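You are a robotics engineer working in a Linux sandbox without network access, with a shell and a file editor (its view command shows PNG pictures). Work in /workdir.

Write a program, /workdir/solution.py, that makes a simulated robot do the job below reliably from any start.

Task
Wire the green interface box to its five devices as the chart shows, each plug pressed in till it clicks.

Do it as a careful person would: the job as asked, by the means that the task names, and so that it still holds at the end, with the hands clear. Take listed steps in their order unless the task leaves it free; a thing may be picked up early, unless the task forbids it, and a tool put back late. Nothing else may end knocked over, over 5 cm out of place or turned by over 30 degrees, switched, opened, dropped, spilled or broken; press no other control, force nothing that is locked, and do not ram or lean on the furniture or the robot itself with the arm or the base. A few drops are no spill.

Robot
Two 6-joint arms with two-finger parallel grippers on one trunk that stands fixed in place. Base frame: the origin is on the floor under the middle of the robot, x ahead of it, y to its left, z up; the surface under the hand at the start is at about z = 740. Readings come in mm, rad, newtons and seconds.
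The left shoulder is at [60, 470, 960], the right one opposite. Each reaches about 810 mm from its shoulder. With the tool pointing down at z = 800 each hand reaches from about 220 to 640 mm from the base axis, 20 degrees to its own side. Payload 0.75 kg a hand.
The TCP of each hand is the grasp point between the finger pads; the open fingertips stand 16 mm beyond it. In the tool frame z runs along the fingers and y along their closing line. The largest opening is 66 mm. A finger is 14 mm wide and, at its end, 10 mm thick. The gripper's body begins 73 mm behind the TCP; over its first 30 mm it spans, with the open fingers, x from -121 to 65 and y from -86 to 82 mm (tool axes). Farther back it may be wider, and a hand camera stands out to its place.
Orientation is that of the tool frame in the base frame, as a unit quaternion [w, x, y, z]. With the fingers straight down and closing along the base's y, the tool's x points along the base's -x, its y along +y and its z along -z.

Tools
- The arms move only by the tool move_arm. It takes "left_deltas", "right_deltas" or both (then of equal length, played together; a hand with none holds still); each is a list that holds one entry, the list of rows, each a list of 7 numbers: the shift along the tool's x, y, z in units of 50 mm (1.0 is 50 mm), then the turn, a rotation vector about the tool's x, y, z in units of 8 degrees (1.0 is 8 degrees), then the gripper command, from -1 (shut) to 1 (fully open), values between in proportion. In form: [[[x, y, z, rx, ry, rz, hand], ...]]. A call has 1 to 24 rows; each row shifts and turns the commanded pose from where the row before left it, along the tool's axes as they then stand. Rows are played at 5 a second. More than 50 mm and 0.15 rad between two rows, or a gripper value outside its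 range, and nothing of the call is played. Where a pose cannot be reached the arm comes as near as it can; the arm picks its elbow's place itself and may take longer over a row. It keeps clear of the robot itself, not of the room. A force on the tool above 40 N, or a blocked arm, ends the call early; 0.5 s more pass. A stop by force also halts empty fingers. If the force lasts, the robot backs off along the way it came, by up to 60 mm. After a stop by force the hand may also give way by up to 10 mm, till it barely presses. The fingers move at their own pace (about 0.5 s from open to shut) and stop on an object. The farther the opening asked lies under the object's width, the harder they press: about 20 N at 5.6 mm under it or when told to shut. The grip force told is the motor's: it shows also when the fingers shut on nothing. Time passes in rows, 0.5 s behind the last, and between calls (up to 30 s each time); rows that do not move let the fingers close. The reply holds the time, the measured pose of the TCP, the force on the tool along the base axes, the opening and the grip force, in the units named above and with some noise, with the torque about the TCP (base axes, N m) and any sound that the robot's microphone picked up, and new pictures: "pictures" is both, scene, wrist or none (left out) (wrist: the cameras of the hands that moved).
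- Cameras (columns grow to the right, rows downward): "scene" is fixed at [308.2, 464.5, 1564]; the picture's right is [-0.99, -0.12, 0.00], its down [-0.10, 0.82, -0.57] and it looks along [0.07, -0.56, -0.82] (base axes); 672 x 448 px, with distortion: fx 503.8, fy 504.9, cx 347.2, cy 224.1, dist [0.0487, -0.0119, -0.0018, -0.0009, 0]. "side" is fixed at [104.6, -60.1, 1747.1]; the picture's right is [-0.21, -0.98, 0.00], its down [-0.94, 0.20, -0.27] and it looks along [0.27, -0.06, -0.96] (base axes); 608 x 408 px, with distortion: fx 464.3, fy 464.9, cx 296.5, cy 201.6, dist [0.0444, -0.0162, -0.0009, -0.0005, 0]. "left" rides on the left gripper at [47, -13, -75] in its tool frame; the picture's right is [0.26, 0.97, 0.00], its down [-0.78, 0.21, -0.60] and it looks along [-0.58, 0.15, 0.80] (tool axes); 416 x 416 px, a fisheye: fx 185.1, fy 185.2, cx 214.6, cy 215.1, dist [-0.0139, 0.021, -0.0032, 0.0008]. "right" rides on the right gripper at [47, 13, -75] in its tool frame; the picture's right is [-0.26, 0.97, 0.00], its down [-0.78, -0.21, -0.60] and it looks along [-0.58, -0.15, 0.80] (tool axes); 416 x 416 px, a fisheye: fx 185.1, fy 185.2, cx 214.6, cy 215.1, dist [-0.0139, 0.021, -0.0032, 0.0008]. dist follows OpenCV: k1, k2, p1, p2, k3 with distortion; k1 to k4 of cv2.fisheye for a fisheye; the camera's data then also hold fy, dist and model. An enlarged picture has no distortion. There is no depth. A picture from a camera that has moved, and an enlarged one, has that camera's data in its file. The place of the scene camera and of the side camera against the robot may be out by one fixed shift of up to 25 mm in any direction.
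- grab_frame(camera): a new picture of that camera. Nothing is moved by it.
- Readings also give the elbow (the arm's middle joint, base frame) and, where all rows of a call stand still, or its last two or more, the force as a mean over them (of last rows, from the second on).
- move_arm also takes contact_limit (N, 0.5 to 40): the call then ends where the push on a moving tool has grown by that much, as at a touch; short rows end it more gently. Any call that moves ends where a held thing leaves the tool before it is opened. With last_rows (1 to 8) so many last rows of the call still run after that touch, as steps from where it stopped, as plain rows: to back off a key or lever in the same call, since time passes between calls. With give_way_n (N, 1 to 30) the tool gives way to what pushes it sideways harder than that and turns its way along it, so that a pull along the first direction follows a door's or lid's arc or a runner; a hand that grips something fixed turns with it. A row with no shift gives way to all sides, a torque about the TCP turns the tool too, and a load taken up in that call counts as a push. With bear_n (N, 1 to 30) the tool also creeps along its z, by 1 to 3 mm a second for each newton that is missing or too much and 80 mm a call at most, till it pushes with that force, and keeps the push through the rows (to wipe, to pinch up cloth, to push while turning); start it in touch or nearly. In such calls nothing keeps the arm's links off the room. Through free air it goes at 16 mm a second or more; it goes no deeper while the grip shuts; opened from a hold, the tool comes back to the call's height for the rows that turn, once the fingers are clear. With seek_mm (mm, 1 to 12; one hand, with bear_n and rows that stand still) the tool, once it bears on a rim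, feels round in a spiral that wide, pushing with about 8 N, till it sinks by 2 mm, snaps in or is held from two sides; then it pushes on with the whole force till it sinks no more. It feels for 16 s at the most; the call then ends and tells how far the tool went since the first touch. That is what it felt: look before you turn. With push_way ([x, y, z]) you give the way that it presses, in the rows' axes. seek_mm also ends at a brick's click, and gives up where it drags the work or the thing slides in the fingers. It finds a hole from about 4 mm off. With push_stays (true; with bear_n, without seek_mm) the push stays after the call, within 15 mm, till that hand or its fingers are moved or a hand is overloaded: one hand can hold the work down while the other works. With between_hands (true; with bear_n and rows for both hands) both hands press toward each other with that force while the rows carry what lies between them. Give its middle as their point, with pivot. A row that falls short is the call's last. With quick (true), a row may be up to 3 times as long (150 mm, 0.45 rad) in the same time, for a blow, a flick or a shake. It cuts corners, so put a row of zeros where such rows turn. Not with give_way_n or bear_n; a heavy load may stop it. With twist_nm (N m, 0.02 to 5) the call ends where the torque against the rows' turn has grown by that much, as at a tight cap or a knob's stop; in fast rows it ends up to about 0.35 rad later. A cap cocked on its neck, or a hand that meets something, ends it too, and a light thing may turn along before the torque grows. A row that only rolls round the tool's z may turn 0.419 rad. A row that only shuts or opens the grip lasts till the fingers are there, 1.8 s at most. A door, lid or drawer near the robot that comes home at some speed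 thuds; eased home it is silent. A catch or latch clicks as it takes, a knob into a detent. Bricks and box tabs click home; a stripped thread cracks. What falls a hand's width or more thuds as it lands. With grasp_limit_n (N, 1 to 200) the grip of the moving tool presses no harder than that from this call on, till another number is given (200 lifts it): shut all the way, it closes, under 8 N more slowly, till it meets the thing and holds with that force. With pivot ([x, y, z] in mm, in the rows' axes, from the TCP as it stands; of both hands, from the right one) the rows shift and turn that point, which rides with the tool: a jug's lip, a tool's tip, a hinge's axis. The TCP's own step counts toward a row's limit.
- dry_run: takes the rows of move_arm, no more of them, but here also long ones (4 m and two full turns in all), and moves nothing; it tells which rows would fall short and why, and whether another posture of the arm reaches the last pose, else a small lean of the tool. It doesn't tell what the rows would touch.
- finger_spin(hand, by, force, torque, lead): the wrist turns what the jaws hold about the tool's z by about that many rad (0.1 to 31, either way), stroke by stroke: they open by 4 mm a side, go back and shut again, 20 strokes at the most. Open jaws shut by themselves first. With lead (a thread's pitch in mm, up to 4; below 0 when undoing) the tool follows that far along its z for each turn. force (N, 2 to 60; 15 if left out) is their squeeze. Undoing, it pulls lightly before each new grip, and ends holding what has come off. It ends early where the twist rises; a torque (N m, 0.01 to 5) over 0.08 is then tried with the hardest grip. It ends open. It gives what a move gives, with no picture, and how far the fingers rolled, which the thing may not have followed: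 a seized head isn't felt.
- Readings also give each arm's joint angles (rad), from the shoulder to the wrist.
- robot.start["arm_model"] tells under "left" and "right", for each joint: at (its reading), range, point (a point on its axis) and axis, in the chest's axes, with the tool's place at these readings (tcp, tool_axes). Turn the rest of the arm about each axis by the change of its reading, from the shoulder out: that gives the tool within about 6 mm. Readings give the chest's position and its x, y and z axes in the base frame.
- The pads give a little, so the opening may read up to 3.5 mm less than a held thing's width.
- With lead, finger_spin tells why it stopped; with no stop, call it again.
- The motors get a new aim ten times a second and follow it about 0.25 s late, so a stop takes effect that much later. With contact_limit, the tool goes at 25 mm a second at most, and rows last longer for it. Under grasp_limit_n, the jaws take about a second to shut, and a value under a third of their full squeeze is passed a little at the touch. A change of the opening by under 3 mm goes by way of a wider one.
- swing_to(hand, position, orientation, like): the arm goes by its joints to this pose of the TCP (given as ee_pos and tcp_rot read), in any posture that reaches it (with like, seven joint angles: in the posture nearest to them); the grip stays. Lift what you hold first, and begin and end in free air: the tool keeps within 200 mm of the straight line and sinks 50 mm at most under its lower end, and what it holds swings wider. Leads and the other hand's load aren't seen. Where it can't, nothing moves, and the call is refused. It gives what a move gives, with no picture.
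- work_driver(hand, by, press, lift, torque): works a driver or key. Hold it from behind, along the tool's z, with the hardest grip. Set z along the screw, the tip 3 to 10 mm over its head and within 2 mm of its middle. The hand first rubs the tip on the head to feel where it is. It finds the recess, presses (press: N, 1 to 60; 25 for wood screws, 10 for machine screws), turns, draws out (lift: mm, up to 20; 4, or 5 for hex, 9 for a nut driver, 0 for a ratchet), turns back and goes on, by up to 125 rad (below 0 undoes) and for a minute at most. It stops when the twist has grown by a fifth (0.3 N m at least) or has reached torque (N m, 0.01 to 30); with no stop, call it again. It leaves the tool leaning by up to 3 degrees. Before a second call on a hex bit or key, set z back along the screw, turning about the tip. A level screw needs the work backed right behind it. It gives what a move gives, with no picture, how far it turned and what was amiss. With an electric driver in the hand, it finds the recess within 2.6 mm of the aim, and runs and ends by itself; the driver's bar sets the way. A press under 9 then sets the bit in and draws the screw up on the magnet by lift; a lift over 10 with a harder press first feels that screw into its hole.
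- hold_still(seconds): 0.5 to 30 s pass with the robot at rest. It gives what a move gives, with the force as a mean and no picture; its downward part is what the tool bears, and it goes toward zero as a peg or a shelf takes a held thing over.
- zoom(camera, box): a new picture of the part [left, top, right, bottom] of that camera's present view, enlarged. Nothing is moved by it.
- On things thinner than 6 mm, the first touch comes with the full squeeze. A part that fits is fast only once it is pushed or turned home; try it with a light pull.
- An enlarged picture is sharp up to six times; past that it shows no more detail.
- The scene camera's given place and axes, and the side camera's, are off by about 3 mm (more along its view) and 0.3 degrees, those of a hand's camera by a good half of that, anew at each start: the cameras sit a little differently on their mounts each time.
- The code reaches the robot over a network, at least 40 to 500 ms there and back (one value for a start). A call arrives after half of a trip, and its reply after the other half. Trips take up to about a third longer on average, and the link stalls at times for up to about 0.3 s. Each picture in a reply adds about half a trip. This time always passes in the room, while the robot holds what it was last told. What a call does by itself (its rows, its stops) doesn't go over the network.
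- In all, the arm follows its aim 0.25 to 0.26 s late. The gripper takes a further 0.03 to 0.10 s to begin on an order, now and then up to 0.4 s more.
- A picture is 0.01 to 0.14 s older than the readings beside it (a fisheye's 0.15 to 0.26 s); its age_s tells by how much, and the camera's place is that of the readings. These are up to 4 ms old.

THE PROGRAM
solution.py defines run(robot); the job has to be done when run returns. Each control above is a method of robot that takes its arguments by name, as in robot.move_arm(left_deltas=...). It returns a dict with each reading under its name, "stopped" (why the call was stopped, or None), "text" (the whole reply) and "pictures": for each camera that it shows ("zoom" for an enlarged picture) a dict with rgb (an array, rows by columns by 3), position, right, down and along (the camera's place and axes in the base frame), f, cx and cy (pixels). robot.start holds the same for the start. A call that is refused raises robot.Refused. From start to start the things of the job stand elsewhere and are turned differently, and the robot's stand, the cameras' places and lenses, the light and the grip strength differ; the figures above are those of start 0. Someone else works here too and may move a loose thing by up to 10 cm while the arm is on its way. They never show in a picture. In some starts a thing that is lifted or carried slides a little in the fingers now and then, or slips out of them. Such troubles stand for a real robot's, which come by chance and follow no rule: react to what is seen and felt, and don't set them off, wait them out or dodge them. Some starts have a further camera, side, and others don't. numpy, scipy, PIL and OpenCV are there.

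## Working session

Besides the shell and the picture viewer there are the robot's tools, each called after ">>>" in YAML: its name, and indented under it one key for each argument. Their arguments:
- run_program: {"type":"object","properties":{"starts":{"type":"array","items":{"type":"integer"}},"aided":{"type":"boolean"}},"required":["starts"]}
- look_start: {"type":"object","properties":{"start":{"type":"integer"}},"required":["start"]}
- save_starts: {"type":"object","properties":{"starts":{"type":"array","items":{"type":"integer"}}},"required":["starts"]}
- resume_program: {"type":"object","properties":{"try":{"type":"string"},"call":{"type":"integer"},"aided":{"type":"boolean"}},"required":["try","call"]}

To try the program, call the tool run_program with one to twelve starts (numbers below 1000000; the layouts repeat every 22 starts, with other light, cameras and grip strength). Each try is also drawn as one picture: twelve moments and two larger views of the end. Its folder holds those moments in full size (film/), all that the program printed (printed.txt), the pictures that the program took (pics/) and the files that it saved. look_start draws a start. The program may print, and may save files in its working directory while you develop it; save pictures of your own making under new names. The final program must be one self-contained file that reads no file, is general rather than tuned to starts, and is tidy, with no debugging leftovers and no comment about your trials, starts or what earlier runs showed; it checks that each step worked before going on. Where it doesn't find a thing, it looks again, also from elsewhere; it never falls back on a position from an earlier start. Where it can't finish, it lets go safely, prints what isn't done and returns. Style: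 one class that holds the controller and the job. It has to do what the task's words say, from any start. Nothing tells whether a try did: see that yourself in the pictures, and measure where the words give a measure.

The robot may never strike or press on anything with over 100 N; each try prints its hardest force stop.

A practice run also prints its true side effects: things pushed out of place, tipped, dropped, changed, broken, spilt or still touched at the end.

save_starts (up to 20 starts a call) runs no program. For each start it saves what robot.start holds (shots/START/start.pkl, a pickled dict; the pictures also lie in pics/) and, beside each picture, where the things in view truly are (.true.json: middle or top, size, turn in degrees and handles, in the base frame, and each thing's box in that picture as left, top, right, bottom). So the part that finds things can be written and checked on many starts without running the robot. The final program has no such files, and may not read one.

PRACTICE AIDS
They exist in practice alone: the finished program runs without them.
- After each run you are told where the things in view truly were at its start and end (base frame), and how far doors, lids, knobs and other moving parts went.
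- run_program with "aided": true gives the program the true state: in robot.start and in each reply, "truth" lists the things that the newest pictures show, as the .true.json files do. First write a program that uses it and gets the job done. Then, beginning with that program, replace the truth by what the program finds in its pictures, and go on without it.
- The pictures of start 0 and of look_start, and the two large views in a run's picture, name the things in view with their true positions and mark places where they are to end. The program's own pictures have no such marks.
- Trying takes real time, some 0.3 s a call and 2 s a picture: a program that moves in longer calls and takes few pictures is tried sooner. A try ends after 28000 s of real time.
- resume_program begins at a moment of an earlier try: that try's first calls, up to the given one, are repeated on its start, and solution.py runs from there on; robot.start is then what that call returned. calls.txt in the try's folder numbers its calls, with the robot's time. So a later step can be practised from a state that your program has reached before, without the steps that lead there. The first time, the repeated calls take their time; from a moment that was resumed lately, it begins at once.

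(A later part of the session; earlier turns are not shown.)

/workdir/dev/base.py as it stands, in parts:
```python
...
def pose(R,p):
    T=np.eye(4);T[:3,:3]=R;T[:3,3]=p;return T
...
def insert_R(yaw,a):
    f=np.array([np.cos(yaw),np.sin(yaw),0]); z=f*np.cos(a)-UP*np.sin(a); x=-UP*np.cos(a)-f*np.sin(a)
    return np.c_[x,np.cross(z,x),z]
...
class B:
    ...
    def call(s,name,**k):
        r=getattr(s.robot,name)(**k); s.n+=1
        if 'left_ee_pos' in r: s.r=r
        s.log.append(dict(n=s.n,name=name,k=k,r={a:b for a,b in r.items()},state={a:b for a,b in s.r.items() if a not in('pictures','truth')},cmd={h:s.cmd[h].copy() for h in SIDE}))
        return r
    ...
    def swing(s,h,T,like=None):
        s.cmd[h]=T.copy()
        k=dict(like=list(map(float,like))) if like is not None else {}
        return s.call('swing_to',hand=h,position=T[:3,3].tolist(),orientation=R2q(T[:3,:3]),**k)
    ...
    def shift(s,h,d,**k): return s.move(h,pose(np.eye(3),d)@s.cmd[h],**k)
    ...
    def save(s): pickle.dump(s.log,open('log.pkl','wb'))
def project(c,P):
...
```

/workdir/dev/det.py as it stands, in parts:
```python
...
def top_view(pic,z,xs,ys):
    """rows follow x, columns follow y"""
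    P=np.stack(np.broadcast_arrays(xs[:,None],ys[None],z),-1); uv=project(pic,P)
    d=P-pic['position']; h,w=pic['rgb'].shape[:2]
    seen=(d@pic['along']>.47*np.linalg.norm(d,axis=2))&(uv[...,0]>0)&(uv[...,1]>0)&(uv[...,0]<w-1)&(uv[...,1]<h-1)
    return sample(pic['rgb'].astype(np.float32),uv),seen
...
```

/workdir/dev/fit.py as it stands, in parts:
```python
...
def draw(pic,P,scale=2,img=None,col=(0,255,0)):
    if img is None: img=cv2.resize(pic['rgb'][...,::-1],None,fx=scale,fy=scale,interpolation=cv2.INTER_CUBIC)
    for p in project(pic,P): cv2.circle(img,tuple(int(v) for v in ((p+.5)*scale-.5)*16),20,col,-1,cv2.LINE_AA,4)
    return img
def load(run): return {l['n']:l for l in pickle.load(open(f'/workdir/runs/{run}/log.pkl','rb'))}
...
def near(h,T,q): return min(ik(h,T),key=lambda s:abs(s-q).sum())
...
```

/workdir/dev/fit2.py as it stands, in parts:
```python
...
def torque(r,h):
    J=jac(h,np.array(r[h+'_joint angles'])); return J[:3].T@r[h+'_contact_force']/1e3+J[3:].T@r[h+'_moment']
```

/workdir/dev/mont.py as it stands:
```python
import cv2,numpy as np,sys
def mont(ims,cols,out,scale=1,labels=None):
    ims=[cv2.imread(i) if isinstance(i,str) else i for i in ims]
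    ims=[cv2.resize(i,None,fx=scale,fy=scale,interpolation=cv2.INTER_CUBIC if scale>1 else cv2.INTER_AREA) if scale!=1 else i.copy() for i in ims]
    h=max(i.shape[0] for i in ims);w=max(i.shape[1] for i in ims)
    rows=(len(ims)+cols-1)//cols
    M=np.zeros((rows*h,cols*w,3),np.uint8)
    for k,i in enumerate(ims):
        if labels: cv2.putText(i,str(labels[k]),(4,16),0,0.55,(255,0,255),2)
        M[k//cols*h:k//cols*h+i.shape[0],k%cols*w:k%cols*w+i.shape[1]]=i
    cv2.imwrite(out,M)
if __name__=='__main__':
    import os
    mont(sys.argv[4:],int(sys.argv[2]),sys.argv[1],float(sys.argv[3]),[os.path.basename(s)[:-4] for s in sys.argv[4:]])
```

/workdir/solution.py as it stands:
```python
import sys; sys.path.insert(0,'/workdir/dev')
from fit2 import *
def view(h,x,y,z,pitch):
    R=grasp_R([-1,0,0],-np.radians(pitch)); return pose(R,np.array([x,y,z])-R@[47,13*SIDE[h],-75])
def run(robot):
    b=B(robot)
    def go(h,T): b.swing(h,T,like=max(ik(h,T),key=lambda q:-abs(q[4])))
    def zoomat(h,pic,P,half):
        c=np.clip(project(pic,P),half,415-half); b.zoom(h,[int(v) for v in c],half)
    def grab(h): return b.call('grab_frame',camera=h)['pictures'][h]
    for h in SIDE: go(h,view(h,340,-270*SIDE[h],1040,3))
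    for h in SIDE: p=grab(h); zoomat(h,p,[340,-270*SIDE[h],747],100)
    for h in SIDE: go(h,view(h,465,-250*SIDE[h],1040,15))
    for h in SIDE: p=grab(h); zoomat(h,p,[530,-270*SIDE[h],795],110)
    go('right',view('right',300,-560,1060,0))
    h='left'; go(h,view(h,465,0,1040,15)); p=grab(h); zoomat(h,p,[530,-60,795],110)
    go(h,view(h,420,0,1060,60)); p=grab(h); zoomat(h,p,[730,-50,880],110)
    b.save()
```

View /workdir/out/a.png

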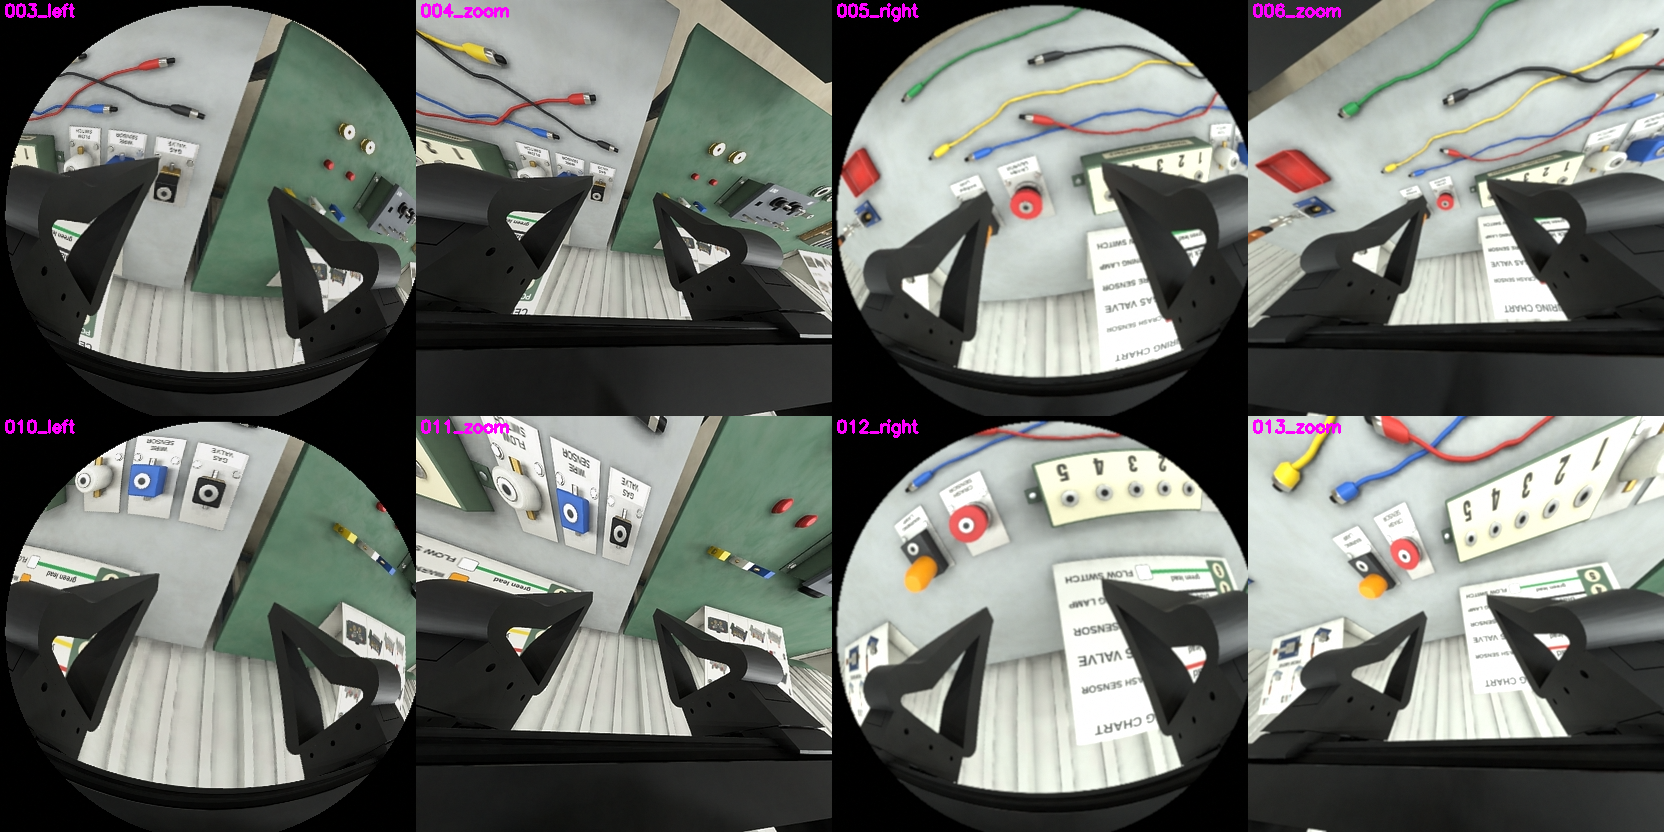

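```bash
cd /workdir; cat runs/013_start2/pics/010_left.json | tr -d ' \n' | head -c 700; echo; cat > dev/pics.py <<'EOF'
import json,glob,cv2,numpy as np
def loadpic(f):
    d=json.load(open(f[:-4]+'.json')); d=d.get('camera',d) if isinstance(d.get('camera'),dict) else d
    p={k:(np.array(v,float) if isinstance(v,list) else v) for k,v in d.items()}; p['rgb']=np.ascontiguousarray(cv2.imread(f)[...,::-1]); return p
EOF
python3 - <<'EOF'
import sys; sys.path.insert(0,'dev')
import pickle
d=pickle.load(open('shots/0/start.pkl','rb')); print({k:v for k,v in d['pictures']['left'].items() if k!='rgb'})
EOF
```

```text
{"position":[460.8,251.0,1031.8],"right":[-0.2498,0.9668,-0.0536],"down":[0.6119,0.2004,0.7651],"along":[0.7505,0.1584,-0.6417],"f":185.1,"cx":214.6,"cy":215.1,"fy":185.2,"dist":[-0.0139,0.021,-0.0032,0.0008],"model":"fisheye","age_s":0.196}
{'position': array([ 242.5,  -13.5, 1116.4]), 'right': array([-0.2499,  0.9679,  0.0247]), 'down': array([0.7842, 0.1874, 0.5915]), 'along': array([ 0.568 ,  0.1673, -0.8059]), 'f': 185.1, 'cx': 214.6, 'cy': 215.1, 'fy': 185.2, 'dist': array([-0.0139,  0.021 , -0.0032,  0.0008]), 'model': 'fisheye', 'age_s': 0.191}
```

```bash
cd /workdir; cat > dev/t6.py <<'EOF'
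from det import *; from pics import *; from mont import mont
ims=[]
for s in range(2,14):
    row=[]
    for f,ys in (('010_left',np.arange(430,-130,-1.)),('012_right',np.arange(130,-560,-1.))):
        g=glob.glob(f'/workdir/runs/013_start{s}/pics/01*_{f[4:]}.png')[0]
        p=loadpic(g); img,seen=top_view(p,795,np.arange(620,440,-1.),ys); row.append((img*seen[...,None])[...,::-1].astype(np.uint8))
    ims.append(np.hstack(row))
mont(ims[:8],1,'/workdir/out/a.png')
EOF
cd dev; python3 t6.py
```

```text
(no output)
```

View /workdir/out/a.png

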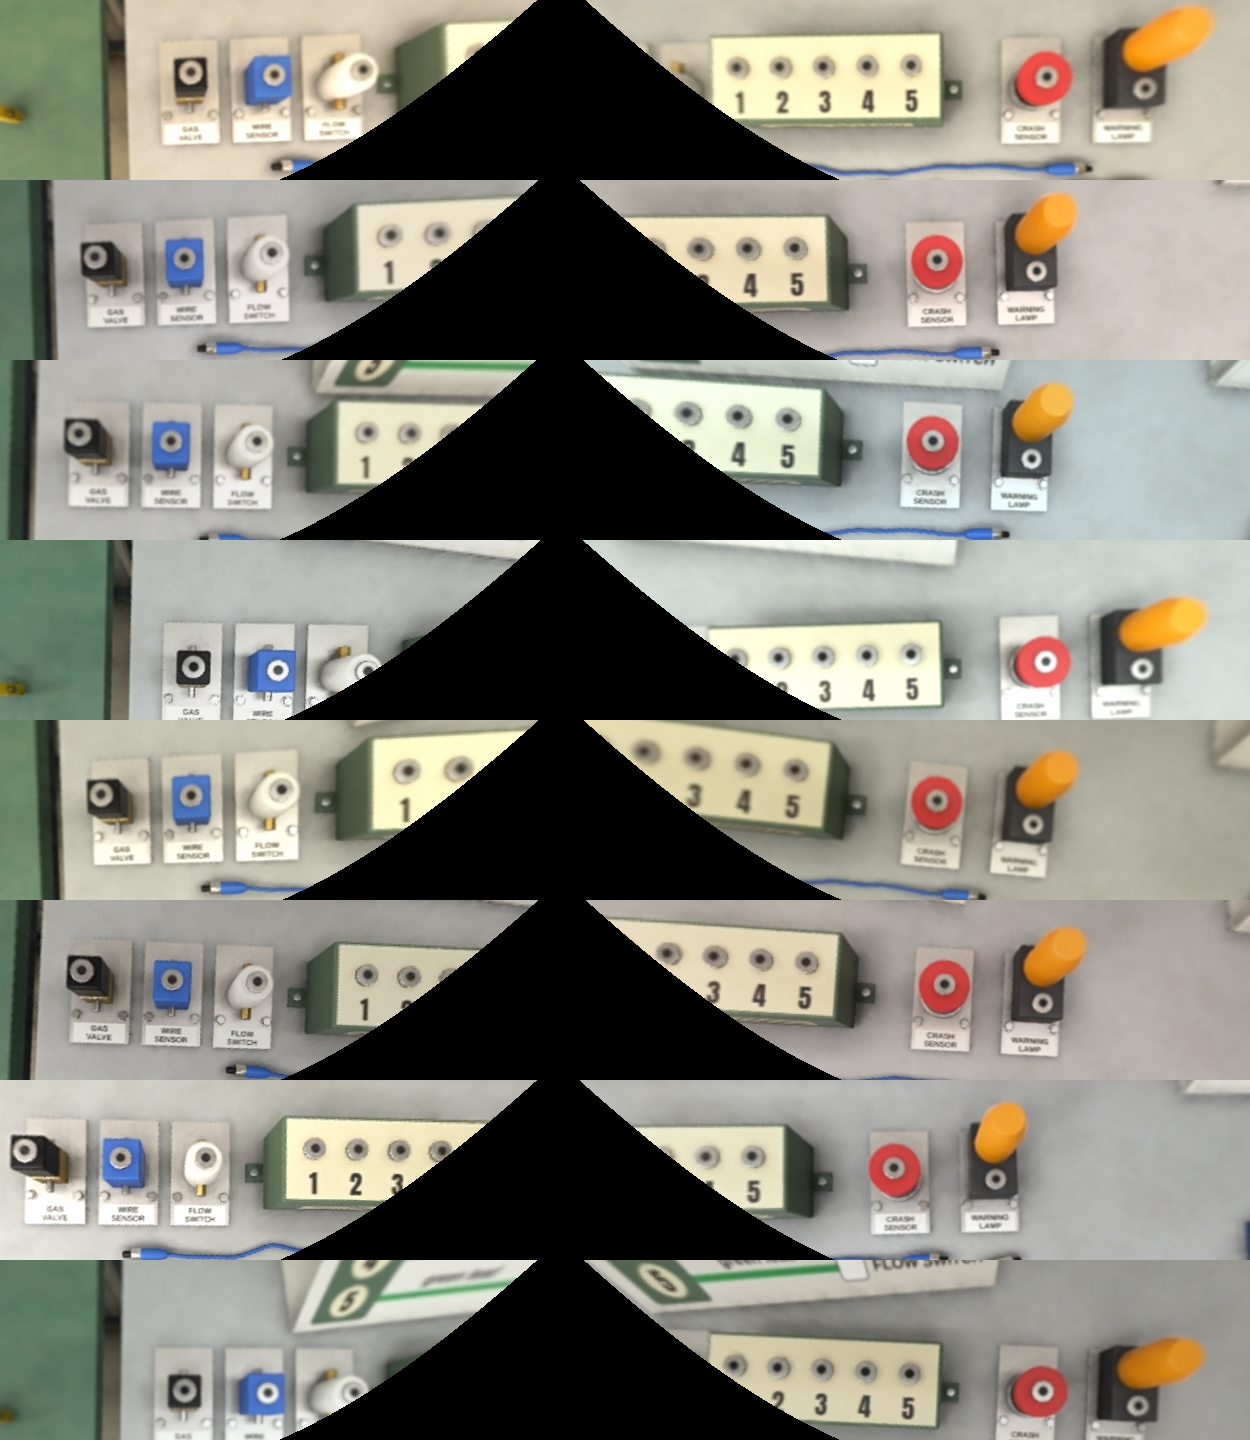

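```bash
cd /workdir; grep -v '^  plug' runs/010_start0/printed.txt | cut -c1-170 | head -40; cat > dev/t7.py <<'EOF'
from fit2 import *
np.set_printoptions(precision=2,suppress=True,linewidth=200)
import pickle
for run in ('012_start0',):
    L=load(run); X=[];Y=[]
    for n,l in L.items():
        if l['name']!='move_arm': continue
        r=l['state']; q=np.array(r['left_joint angles']); c=near('left',l['cmd']['left'],q)
        X.append(c-q); Y.append(torque(r,'left')); print(n,((c-q)*1e3).round(0),Y[-1])
    X=np.array(X);Y=np.array(Y)
    print([np.polyfit(X[:,j],Y[:,j],1).round(2) for j in (0,1,3,4,5,6)])
for s in range(22):
    d=pickle.load(open(f'/workdir/shots/{s}/start.pkl','rb')); print(d['chest position'],np.round(d['left_ee_pos']),np.round(d['right_ee_pos']),end=' | ' if s%2==0 else '\n')
EOF
cd dev; python3 t7.py
```

```text
   want [  3.  20. -17. -31.  17.  10.] got [  4.  22. -26. -19.  19.   0.] lag [  2. -11. -17. -20.   2.  15.] miss [ 0.4 -0.6 -0.4]
   want [ 1. -3.  4. -2.  2.  1.] got [ 0.  0.  0. -2.  0.  0.] lag [  2. -31.   5. -18.   4.  15.] miss [ 0.4 -0.8 -0.1]
   want [-0. -3.  6. -3.  0.  3.] got [  0.   0.  13. -19.   0.   9.] lag [  2. -35.  -2.  -4.   4.   6.] miss [-0.9  0.5 -3. ]
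   want [-2.  7. -5. -9. -4. 19.] got [ 0.  9. -4. -7. -2. 30.] lag [ -5. -13. -18.  -5.  -3.   4.] miss [-1.  -0.2 -1.1]
   want [ -1.   1.  -4.   3.   2. -14.] got [ -2.   0.  -3.   5.   4. -14.] lag [ -4. -12. -20.  -3.   3.  -4.] miss [ 0.5  1.3 -0.8]
   want [ 2.  2. -6.  8.  2. -8.] got [  0.   4. -11.  18.   0. -23.] lag [  5. -14. -14. -13.   5.  11.] miss [ 1.7  0.9 -0.1]
   want [  2.  -2.   8. -20.   1.  33.] got [  0.   0.   4. -25.  -2.  30.] lag [  7. -37.   2.  -8.   7.  14.] miss [ 1.  -0.4  0.3]
   want [  1.  12.   0. -11.   4.  22.] got [ 2.  8. -2. -2.  8.  7.] lag [  6. -10.   4. -18.   3.  29.] miss [-0.1 -0.5  2.4]
49  p [553.9, -28.4, 833.5] err [ 2.   3.8 -7.1] [-0.4  0.9  0.8] F [-4.5, 7.3, 7.0] w 14.1 19.9 
   want [  0.  22.   2. -64.  10.  68.] got [  1.  16.   2. -66.  18.  75.] lag [  5.  -4.   4. -16.  -3.  21.] miss [ 0.9 -0.4  6.2]
51  p [554.7, -28.2, 829.9] err [ 2.7  3.3 -1.1] [-0.5  0.2  0.3] F [-4.5, 5.8, 9.4] w 14.1 19.9 
53  p [554.7, -28.4, 829.2] err [2.7 3.1 3.2] [-0.6 -0.2  0.3] F [-5.7, 7.3, 12.0] w 14.1 20.6 
54  p [555.7, -28.9, 828.0] err [3.7 2.6 7. ] [-0.6 -0.6  0.4] F [-8.4, 9.0, 14.9] w 14.1 20.5 
56  p [557.5, -29.6, 827.4] err [ 5.5  1.9 11.4] [-0.7 -1.   0.4] F [-7.6, 9.4, 15.1] w 14.1 19.5 
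57  p [558.7, -30.0, 826.7] err [ 6.7  1.5 15.7] [-0.7 -1.4  0.2] F [-7.2, 9.3, 16.0] w 14.2 19.9 
59  p [559.7, -30.1, 825.6] err [ 7.7  1.4 19.6] [-0.7 -1.9  0.1] F [-6.2, 8.8, 18.1] w 14.2 19.9 
60  p [561.0, -31.1, 823.6] err [ 9.   0.4 22.6] [-0.7 -2.   0.1] F [-7.0, 9.3, 18.9] w 14.1 20.1 
53 [ 7. -1.  0.  7. -8. -1. 15.] [ 0.17 -5.89  0.   -3.04 -0.75  0.79 -0.14]
54 [ 9. -0.  0.  8. -3.  1. 14.] [ 0.69 -6.13  0.   -3.53 -0.91  0.59 -0.15]
55 [11.  3.  0. 12. -3.  1. 15.] [-0.22 -6.4   0.   -4.14 -1.01  0.72 -0.1 ]
57 [11.  6.  0. 15. -5. -0. 21.] [-1.   -7.44  0.   -3.79 -0.86  1.46 -0.06]
58 [13.  7.  0. 17.  1. -4. 16.] [-0.89 -8.57  0.   -4.64 -1.06  1.49 -0.08]
59 [12. 11.  0. 17. -1. -6. 20.] [-1.82 -9.17  0.   -4.26 -0.92  2.09 -0.09]
61 [14.  9.  0. 17.  2. -3. 19.] [-1.52 -9.    0.   -4.32 -0.92  2.1  -0.02]
62 [15. 13.  0. 16.  3. -4. 17.] [-0.85 -8.73  0.   -5.21 -1.27  1.36 -0.17]
63 [16. 17.  0. 15.  5. -6. 15.] [-0.63 -9.12  0.   -4.99 -1.19  1.54 -0.13]
65 [ 15.  21.   0.  14.   8. -10.  16.] [ -0.92 -10.17   0.    -5.43  -1.24   1.91  -0.09]
66 [ 17.  26.   0.  13.  10. -10.  15.] [ -1.66 -11.79   0.    -5.96  -1.33   2.51  -0.13]
67 [ 18.  26.   0.  17.   7. -13.  22.] [ -1.55 -12.7    0.    -5.25  -1.21   3.16  -0.15]
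69 [ 18.  28.   0.  20.   7. -14.  21.] [ -1.47 -13.36   0.    -6.32  -1.45   2.99  -0.16]
70 [ 20.  31.   0.  23.  10. -15.  18.] [ -1.5  -13.49   0.    -6.94  -1.63   2.81  -0.2 ]
72 [ 16.  14.   0.  18.  13. -12.  11.] [-1.22 -9.49  0.   -5.91 -1.5   1.71 -0.19]
[array([-141.93,    1.06]), array([-232.42,   -6.17]), array([-201.21,   -1.85]), array([-37.59,  -1.03]), array([-126.72,    1.  ]), array([ 4.55, -0.2 ])]
[-0.1, -0.1, 960.2] [ 289.    1. 1041.] [ 416. -397. 1064.] | [0.1, -0.2, 960.0] [ 356.  220. 1019.] [ 328. -131. 1033.]
[-0.1, 0.1, 960.1] [352.  26. 969.] [ 413. -350.  994.] | [-0.1, -0.0, 959.9] [ 326.  138. 1060.] [ 266. -114. 1076.]
[0.0, 0.0, 960.0] [330. 127. 997.] [ 352. -224. 1064.] | [-0.1, -0.1, 960.1] [ 350.   48. 1017.] [ 334. -359. 1012.]
[-0.3, -0.0, 959.8] [ 341.   91. 1035.] [ 320. -149. 1021.] | [0.1, -0.1, 960.1] [340.  95. 993.] [ 317. -157. 1037.]
[0.1, -0.1, 960.0] [ 268.  109. 1078.] [ 320. -149. 1022.] | [0.0, 0.1, 960.0] [ 288.    8. 1051.] [ 424. -348. 1043.]
[0.0, 0.1, 960.0] [ 324.  139. 1001.] [ 351. -226. 1053.] | [-0.0, -0.1, 959.8] [349.  44. 969.] [ 310. -171. 1080.]
[0.1, -0.2, 960.0] [ 332.  121. 1047.] [ 265. -115. 1077.] | [0.0, 0.1, 959.8] [ 271.  103. 1059.] [ 304. -181. 1093.]
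[0.1, 0.1, 959.9] [ 319.  154. 1049.] [ 319. -152. 1026.] | [-0.0, -0.0, 959.9] [ 282.   65. 1060.] [ 385. -288. 1086.]
[-0.1, -0.2, 960.1] [ 338.  104. 1004.] [ 315. -161. 1095.] | [0.1, -0.1, 959.9] [ 326.  137. 1006.] [ 306. -177. 1064.]
[-0.0, -0.1, 960.0] [ 323.  145. 1064.] [339. -94. 970.] | [-0.2, -0.1, 960.0] [479. 350. 992.] [ 343.  -81. 1025.]
[-0.1, 0.1, 959.8] [ 273.   99. 1074.] [ 375. -183.  996.] | [0.0, -0.1, 959.9] [ 268.  111. 1059.] [ 262. -124. 1082.]
```

```bash
cd /workdir; sed -n 4,40p runs/009_start0/solution.py; cut -c1-150 runs/009_start0/printed.txt | head -50
```

```text
def run(robot):
    b=B(robot); h='left'; resume(b,'008_start0',48)
    ax=b.T(h)[:3,:3].T@[0,.02,-1]
    r=b.call('move_arm',left_deltas=[[[0,0,0,0,0,0,-1]]*4],bear_n=20,seek_mm=5,push_way=ax.tolist()); b.show(h,r['clock'])
    b.zoom(h,(232,150),50)
    r=b.call('move_arm',left_deltas=[[[0,0,0,0,0,0,-1]]*4]); b.show(h,r['clock'])
    b.zoom(h,(232,150),50)
    b.save()
49 67.0 p [546.5, -26.3, 831.2] err [-3.1  6.3 -8. ] [-0.6 -2.4 -0.3] F [-8.0, 10.7, 16.4] w 14.2 19.8  the left tool went since the first touch: [-3.
51 69.1 p [547.0, -26.7, 831.2] err [-2.6  5.9 -8. ] [-0.6 -2.4 -0.3] F [-5.9, 8.3, 15.3] w 14.1 19.6 
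```

```bash
cd /workdir; cat > solution.py <<'EOF'
import sys; sys.path.insert(0,'/workdir/dev')
from fit2 import *
def run(robot):
    b=B(robot); h='left'
    T=pose(insert_R(np.radians(-20),np.radians(24)),[530,-20,930]); b.swing(h,T,like=max(ik(h,T),key=lambda q:q[5]))
    def mark(t): b.log[-1]['tag']=t
    b.shift(h,[0,0,-30]); mark('down')
    for i in range(5): b.shift(h,[0,0,0]); mark('zero')
    for name,d,n in (('z-',[0,0,-.5],14),('x+',[.7,0,0],16),('x-',[-.7,0,0],24),('y+',[0,.7,0],16),('z+',[0,0,1.5],14)):
        for i in range(n): b.shift(h,d); mark(name)
    for i in range(6):
        b.shift(h,[0,0,25]); mark('up'); b.shift(h,[0,0,-25]); mark('dn')
    for i in range(6):
        b.shift(h,[0,0,25]); mark('up'); b.shift(h,[0,0,-25],step=3); mark('dnslow')
    for i in range(6):
        b.shift(h,[0,0,25]); mark('up'); b.shift(h,[0,0,-25],step=3,rest=3); mark('dnrest'); b.call('hold_still',seconds=2); mark('held')
    b.save()
EOF
```

```text
(no output)
```

>>> run_program:
  starts: [0]

```text
start 0: the program ran to its end; ended at 172 s after 133 calls; force stops 0; side effects: none; picture: runs/014_start0/film.png
truly, at the start (base frame, mm): yellow lead middle [369.0, -136.0, 743.0]; yellow plug middle [369.0, 124.0, 747.0], turned 180.0 degrees; yellow plug middle [369.0, -396.0, 747.0], turned 1.0 degrees; blue lead middle [447.0, -140.0, 743.0]; blue plug middle [447.0, 120.0, 747.0], turned 2.0 degrees; blue plug middle [447.0, -400.0, 747.0], turned 2.0 degrees; green lead middle [346.0, -37.0, 743.0]; green plug middle [345.0, 223.0, 747.0], turned 180.0 degrees; green plug middle [347.0, -296.0, 747.0], turned 9.0 degrees; red lead middle [405.0, -50.0, 743.0]; red plug middle [423.0, 208.0, 747.0], turned 169.0 degrees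; red plug middle [386.0, -309.0, 747.0], turned -4.0 degrees; black lead middle [310.0, -152.0, 743.0]; black plug middle [331.0, 107.0, 747.0], turned 176.0 degrees; black plug middle [292.0, -411.0, 747.0], turned -4.0 degrees
truly, at the end (base frame, mm): yellow lead middle [369.0, -136.0, 743.0]; yellow plug middle [369.0, 124.0, 747.0], turned 180.0 degrees; yellow plug middle [369.0, -396.0, 747.0], turned 1.0 degrees; blue lead middle [447.0, -140.0, 743.0]; blue plug middle [447.0, 120.0, 747.0], turned 2.0 degrees; blue plug middle [447.0, -400.0, 747.0], turned 2.0 degrees; green lead middle [346.0, -37.0, 743.0]; green plug middle [345.0, 223.0, 747.0], turned 180.0 degrees; green plug middle [347.0, -296.0, 747.0], turned 9.0 degrees; red lead middle [405.0, -50.0, 743.0]; red plug middle [423.0, 208.0, 747.0], turned 169.0 degrees; red plug middle [386.0, -309.0, 747.0], turned -4.0 degrees; black lead middle [310.0, -152.0, 743.0]; black plug middle [331.0, 107.0, 747.0], turned 176.0 degrees; black plug middle [292.0, -411.0, 747.0], turned -4.0 degrees; wiring chart middle [751.0, -99.0, 873.0], turned -100.0 degrees
```

```bash
cd /workdir; cat > dev/t8.py <<'EOF'
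from fit2 import *
import glob
np.set_printoptions(precision=1,suppress=True,linewidth=200)
L=load(sorted(glob.glob('/workdir/runs/*'))[-1].split('/')[-1]); h='left'; p0=None
for n,l in L.items():
    r=l['state']; q=np.array(r['left_joint angles']); c=near(h,l['cmd'][h],q)
    if p0 is None: p0=l['cmd'][h][:3,3]; q0=q; print(q)
    if l.get('tag')=='up': continue
    f=lambda v:' '.join(f'{x:3.0f}' for x in np.delete(v,2)*1e3)
    print(l.get('tag'),'%.1f %.1f %.1f'%tuple(r['left_ee_pos']-p0),'q',f(q-q0),'lag',f(c-q))
EOF
cd dev; python3 t8.py
```

```text
[ 1.   0.8  0.   1.2 -1.5  0.6  1.7]
None -3.4 -1.9 -7.8 q   0   0   0   0   0   0 lag  -6 -13   3 -13  -3  10
down -4.8 0.1 -36.9 q   0  40  30 -112  -6 133 lag  -6  -2 -13  -4  -0  -2
zero -4.9 0.3 -37.9 q   0  42  32 -117  -6 135 lag  -6  -4 -15   1  -0  -4
zero -4.8 0.5 -38.2 q   0  42  32 -117  -6 135 lag  -6  -4 -15   1  -0  -4
zero -4.8 0.7 -38.6 q   0  42  32 -117  -6 137 lag  -6  -4 -15   1  -0  -6
zero -4.8 0.8 -38.9 q   0  42  32 -117  -6 137 lag  -6  -4 -15   1  -0  -6
zero -5.0 1.1 -38.8 q   0  42  33 -117  -6 137 lag  -6  -4 -16   1  -0  -6
z- -5.0 1.1 -40.1 q   0  44  33 -119  -6 138 lag  -6  -5 -16   1  -0  -5
z- -5.0 1.4 -42.2 q   0  47  33 -119  -6 138 lag  -6  -8 -16  -1  -0  -3
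z- -5.0 1.6 -45.5 q   0  52  33 -119  -6 138 lag  -6 -12 -16  -2  -0  -1
z- -4.9 1.6 -45.6 q   0  52  33 -119  -6 138 lag  -6 -11 -15  -4  -0   1
z- -4.8 1.5 -45.4 q  -2  52  32 -120  -6 142 lag  -4 -10 -14  -5  -0  -1
z- -4.7 1.8 -47.4 q  -2  56  32 -122  -6 142 lag  -4 -13 -14  -4  -0   1
z- -4.6 1.7 -47.4 q  -2  56  32 -122  -6 142 lag  -4 -12 -14  -6  -0   3
z- -4.5 1.7 -47.4 q  -2  56  32 -122  -6 142 lag  -4 -11 -14  -7  -0   5
z- -4.3 1.7 -47.3 q  -2  56  32 -124  -6 144 lag  -4 -10 -14  -7  -0   5
z- -4.2 1.6 -47.2 q  -2  58  32 -126  -6 147 lag  -4 -11 -14  -7  -0   4
z- -4.4 1.6 -47.7 q  -2  58  30 -127  -6 149 lag  -4 -10 -12  -7  -0   4
z- -4.4 1.6 -48.2 q  -2  59  30 -129  -6 151 lag  -4 -10 -12  -7  -0   4
z- -4.2 1.8 -48.8 q  -2  59  30 -131  -6 152 lag  -4 -10 -12  -7  -0   4
z- -4.1 1.8 -49.2 q  -2  61  30 -133  -6 154 lag  -4 -11 -11  -6  -0   4
x+ -3.9 1.7 -49.5 q  -2  63  30 -134  -6 156 lag  -5 -11 -14  -4  -1  -0
x+ -3.9 1.6 -49.8 q  -2  63  30 -134  -7 156 lag  -6 -10 -17  -2  -1  -2
x+ -3.9 1.4 -50.1 q  -2  63  30 -134  -7 156 lag  -7  -9 -19  -1  -2  -5
x+ -3.7 1.8 -51.3 q  -4  66  28 -134  -9 156 lag  -6 -10 -20   1  -1  -7
x+ -2.5 2.0 -52.5 q  -5  68  26 -134 -11 156 lag  -6 -11 -21   3  -0 -10
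x+ -2.0 1.6 -52.5 q  -5  70  23 -133 -11 156 lag  -7 -12 -20   3  -1 -12
x+ -1.4 1.4 -51.6 q  -5  70  19 -126 -11 149 lag  -8 -10 -19  -2  -2  -8
x+ -0.4 2.0 -51.8 q  -9  72  18 -126 -14 147 lag  -5 -11 -21  -0   0  -9
x+ 0.0 1.8 -51.9 q  -9  73  14 -124 -14 144 lag  -7 -11 -19  -1  -1  -8
x+ 1.7 2.3 -52.4 q -12  75  11 -122 -16 140 lag  -5 -11 -19  -1   0  -7
x+ 2.4 1.1 -52.6 q -12  80   0 -113 -16 131 lag  -6 -15 -11  -8  -1  -0
x+ 2.6 0.9 -52.5 q -12  82  -2 -113 -16 130 lag  -7 -16 -11  -7  -2  -2
x+ 3.1 1.0 -52.5 q -14  82  -2 -113 -18 130 lag  -6 -14 -14  -5  -1  -5
x+ 4.6 1.6 -52.4 q -16  82  -3 -112 -20 126 lag  -5 -13 -16  -4   0  -3
x+ 5.6 0.7 -51.7 q -16  85 -12 -103 -20 117 lag  -6 -15 -10 -11  -1   3
x+ 5.8 0.7 -51.6 q -16  87 -14 -103 -20 116 lag  -7 -15 -10 -10  -2   1
x- 6.0 0.5 -51.3 q -18  87 -14 -105 -20 116 lag  -4 -17  -8  -9  -1   4
x- 6.1 0.5 -51.3 q -18  87 -14 -106 -20 116 lag  -3 -18  -5 -10   0   7
x- 6.0 0.5 -51.3 q -18  87 -16 -106 -20 116 lag  -2 -19  -0 -12   1   9
x- 6.1 0.4 -51.0 q -18  87 -16 -110 -20 121 lag  -1 -21   3 -10   2   7
x- 6.1 0.5 -51.3 q -18  87 -14 -110 -20 121 lag   0 -22   3 -11   3  10
x- 6.1 1.2 -52.6 q -18  87 -10 -113 -20 126 lag   1 -23   2 -10   4   7
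x- 5.7 1.6 -53.4 q -18  87  -9 -117 -20 130 lag   2 -25   4  -8   5   6
x- 5.4 2.3 -54.4 q -18  87  -5 -117 -18 130 lag   4 -26   2  -9   4   8
x- 5.3 2.4 -54.6 q -18  87  -5 -117 -16 130 lag   5 -27   5 -11   3  11
x- 5.0 3.4 -55.4 q -18  87  -2 -119 -16 133 lag   6 -29   5 -11   4  11
x- 4.8 3.4 -55.6 q -18  87  -2 -119 -16 133 lag   7 -30   7 -12   5  13
x- 3.8 4.8 -58.2 q -16  87   7 -126 -14 144 lag   6 -31   1  -7   4   5
x- 2.3 4.4 -59.3 q -14  87  11 -126 -11 145 lag   5 -33  -0  -9   2   6
x- 1.6 4.1 -59.1 q -12  85  12 -129  -9 151 lag   4 -32   1  -7   1   3
x- 0.8 5.0 -61.1 q -12  85  18 -134  -9 156 lag   5 -33  -2  -4   2  -0
x- 0.0 4.7 -61.6 q -11  85  21 -134  -7 157 lag   5 -35  -2  -5   1   1
x- -0.2 4.7 -61.6 q -11  85  21 -134  -7 157 lag   6 -36   0  -7   2   4
x- -1.3 5.9 -63.9 q  -9  85  30 -143  -7 166 lag   5 -37  -6   1   3  -3
x- -2.7 5.3 -63.8 q  -7  84  30 -143  -6 166 lag   5 -38  -4  -1   3  -0
x- -3.0 5.5 -64.1 q  -7  84  32 -143  -6 166 lag   6 -39  -3  -2   4   2
x- -3.2 5.6 -64.0 q  -7  84  33 -143  -4 166 lag   7 -40  -2  -4   3   4
x- -4.4 4.8 -64.1 q  -4  82  35 -143  -2 166 lag   5 -39  -1  -5   2   7
x- -5.3 5.1 -64.5 q  -2  80  39 -143   0 170 lag   4 -39  -2  -7   1   5
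x- -5.8 4.8 -64.3 q  -2  80  39 -143   0 170 lag   5 -40   0  -8   2   7
y+ -6.8 5.8 -65.3 q  -2  78  46 -150   0 182 lag   4 -40  -3  -4   1  -1
y+ -7.1 6.4 -65.0 q   0  75  51 -155   0 187 lag   2 -39  -5  -3   1  -3
y+ -7.2 6.5 -64.7 q   0  75  53 -157   0 187 lag   1 -40  -3  -4   0   1
y+ -7.7 6.8 -64.2 q   0  72  58 -162  -2 191 lag   0 -39  -4  -2   1   0
y+ -8.0 7.0 -64.4 q   0  70  61 -166  -2 194 lag  -1 -39  -4  -2   1   1
y+ -8.0 7.1 -64.3 q   0  70  61 -166  -2 194 lag  -1 -41  -0  -5   0   4
y+ -8.6 7.6 -64.9 q   0  68  66 -171  -2 199 lag  -2 -41  -1  -3  -0   3
y+ -8.9 8.1 -63.9 q  -2  65  70 -173  -2 203 lag  -1 -40  -2  -5  -1   2
y+ -9.2 8.3 -64.4 q  -2  65  73 -178  -4 208 lag  -2 -41  -1  -3   1   1
y+ -9.5 8.2 -64.5 q  -2  65  75 -181  -6 210 lag  -3 -43   0  -3   2   2
y+ -9.4 8.5 -64.4 q  -2  63  75 -181  -6 212 lag  -3 -43   4  -7   2   3
y+ -10.3 9.8 -64.6 q  -2  59  86 -190  -6 220 lag  -4 -41  -4  -1   1  -1
y+ -10.4 10.0 -64.6 q  -2  58  87 -192  -6 222 lag  -5 -41  -1  -2   0   0
y+ -10.6 11.1 -64.7 q  -2  56  93 -197  -6 227 lag  -6 -41  -4  -1  -0  -1
y+ -10.0 11.7 -64.9 q  -4  54  94 -199  -7 229 lag  -5 -41  -1  -2   0   0
y+ -9.7 12.0 -64.2 q  -5  52  96 -201  -7 231 lag  -4 -41   0  -3  -0   2
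z+ -9.7 11.9 -63.0 q  -5  51  96 -201  -7 231 lag  -4 -43   0   2  -0  -4
z+ -9.9 12.4 -61.1 q  -5  47  98 -195  -9 229 lag  -4 -41  -2   1   1  -8
z+ -9.9 12.5 -60.4 q  -5  45  98 -194  -9 227 lag  -4 -42  -3   5   1 -12
z+ -9.8 12.5 -59.4 q  -5  42  98 -190  -9 224 lag  -4 -42  -3   6   1 -15
z+ -10.0 13.0 -59.3 q  -5  40 100 -180  -9 212 lag  -4 -43  -5   1   1  -9
z+ -9.7 13.0 -56.7 q  -5  37 100 -176  -9 206 lag  -4 -42  -6   2   1  -9
z+ -9.8 13.1 -54.3 q  -5  31 100 -171  -9 201 lag  -4 -39  -6   2   0 -10
z+ -9.6 13.3 -52.3 q  -5  28 100 -162  -9 192 lag  -4 -39  -7  -2   0  -7
z+ -9.7 13.5 -52.5 q  -7  26 100 -159 -11 187 lag  -2 -40  -7   1   2  -8
z+ -9.8 13.5 -49.4 q  -7  21 100 -153 -11 184 lag  -2 -37  -8  -0   2 -11
z+ -9.8 13.5 -47.4 q  -7  17 101 -153 -11 184 lag  -2 -36  -9   5   2 -17
z+ -9.6 13.5 -46.7 q  -7  16 101 -152 -11 178 lag  -2 -38 -10   9   2 -18
z+ -9.9 14.0 -47.4 q  -7  16 101 -141 -11 166 lag  -2 -40 -10   4   2 -12
z+ -10.0 14.4 -47.7 q  -7  14 101 -134 -11 157 lag  -2 -41 -11   2   2  -9
dn -8.7 13.3 -23.0 q  -7 -24 105 -133  -9 156 lag  -2  -3 -15   1  -0  -8
dn -9.1 13.3 -25.9 q  -7 -21 105 -127 -11 147 lag  -2  -6 -15  -5   2   1
dn -8.3 12.4 -26.0 q  -7 -18  96 -117 -11 133 lag  -2  -9  -6 -15   2  15
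dn -7.7 12.3 -27.1 q  -9 -14  93 -119 -11 138 lag  -0 -13  -3 -13   2  10
dn -7.5 12.0 -28.0 q  -9 -11  91 -122 -11 140 lag  -0 -16  -1 -10   2   8
dn -7.6 12.0 -24.9 q  -9 -18  96 -131 -13 152 lag  -0  -9  -6  -1   4  -4
dnslow -7.8 12.9 -28.4 q  -9 -14  98 -127 -11 147 lag  -0 -13  -8  -5   2   1
dnslow -7.2 12.5 -23.1 q  -9 -19  96 -129 -11 147 lag  -0  -8  -6  -3   2   1
dnslow -7.2 12.7 -24.2 q  -9 -19  96 -122 -13 138 lag  -0  -8  -6 -10   4  10
dnslow -7.1 13.1 -25.5 q  -9 -18  96 -122 -11 138 lag  -0  -9  -6 -10   2  10
dnslow -6.7 12.6 -23.7 q  -9 -18  93 -119 -11 135 lag  -0  -9  -3 -13   2  13
dnslow -6.7 13.1 -22.0 q  -9 -23  96 -126 -11 144 lag  -0  -4  -6  -6   2   4
dnrest -7.4 13.6 -24.1 q  -9 -21 100 -122 -11 138 lag  -0  -6 -10 -10   2  10
held -7.5 14.0 -24.7 q  -9 -21 100 -122 -11 140 lag  -0  -6 -10 -10   2   8
dnrest -7.2 13.6 -22.3 q  -9 -23  96 -115 -11 131 lag  -0  -4  -6 -17   2  17
held -7.2 13.5 -22.9 q  -9 -23  98 -115 -11 131 lag  -0  -4  -8 -17   2  17
dnrest -6.8 13.3 -20.2 q  -9 -26  96 -119  -9 135 lag  -0  -1  -6 -13  -0  13
held -7.1 13.5 -21.3 q  -9 -24  98 -119  -9 137 lag  -0  -3  -8 -13  -0  11
dnrest -7.3 13.7 -21.0 q  -9 -26 100 -122  -9 140 lag  -0  -1 -10 -10  -0   8
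held -7.5 14.2 -22.2 q  -9 -24 101 -122  -9 140 lag  -0  -3 -11 -10  -0   8
dnrest -7.7 14.5 -22.3 q  -9 -26 101 -112  -9 128 lag  -0  -1 -11 -20  -0  20
held -7.7 14.4 -22.7 q  -9 -26 101 -112  -9 128 lag  -0  -1 -11 -20  -0  20
dnrest -7.4 14.2 -18.4 q  -9 -31 103 -117  -9 135 lag  -0   4 -13 -15  -0  13
held -8.0 14.4 -19.5 q  -9 -31 103 -119  -9 135 lag  -0   4 -13 -13  -0  13
```

```bash
cd /workdir; cat runs/004_start0/calls.txt | cut -c1-160 | head -16; python3 dev/mont.py out/a.png 4 0.62 runs/004_start0/pics/00[4-8]_zoom.png runs/004_start0/pics/01[0-2]_zoom.png
```

```text
1 2.7 s swing_to
2 4.4 s swing_to
3 4.7 s grab_frame
4 5.2 s zoom
5 5.7 s zoom
6 6.2 s zoom
7 6.7 s zoom
8 7.2 s zoom
9 7.7 s grab_frame
10 8.2 s zoom
11 8.7 s zoom
12 9.2 s zoom
13 9.7 s zoom
14 11.9 s swing_to
15 13.7 s move_arm
16 14.2 s zoom
```

View /workdir/out/a.png

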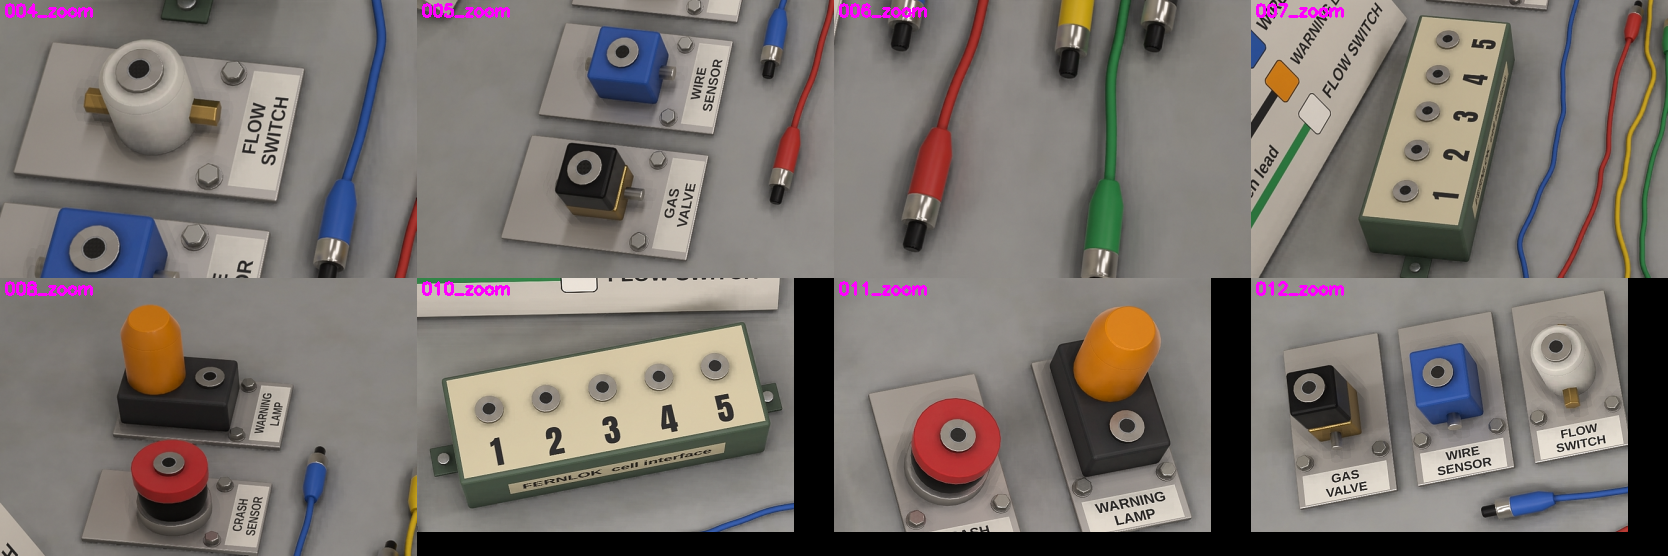

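```bash
cd /workdir; cat > dev/t9.py <<'EOF'
from fit2 import *
from mont import mont
ims=[]
G=np.array([[0,43,16],[0,-43,16],[-121,0,-73],[-121,0,-103],[65,0,-73],[0,84,-73],[0,-84,-73],[0,0,-200]])
for s,c,h in ((0,'scene','left'),(0,'side','left'),(0,'side','right'),(19,'scene','left'),(18,'scene','right'),(2,'scene','left')):
    d=pickle.load(open(f'/workdir/shots/{s}/start.pkl','rb')); p=d['pictures'][c]; T=Tof(d,h)
    im=draw(dict(p,rgb=(255*(p['rgb']/255.)**.55).astype(np.uint8)),G@T[:3,:3].T+T[:3,3],3); u=(project(p,T[:3,3]-80*T[:3,2])*3).astype(int)
    im=cv2.copyMakeBorder(im,300,300,300,300,0); ims.append(im[u[1]+60:u[1]+540,u[0]+60:u[0]+540])
mont(ims,3,'/workdir/out/a.png')
EOF
cd dev; python3 t9.py
```

```text
(no output)
```

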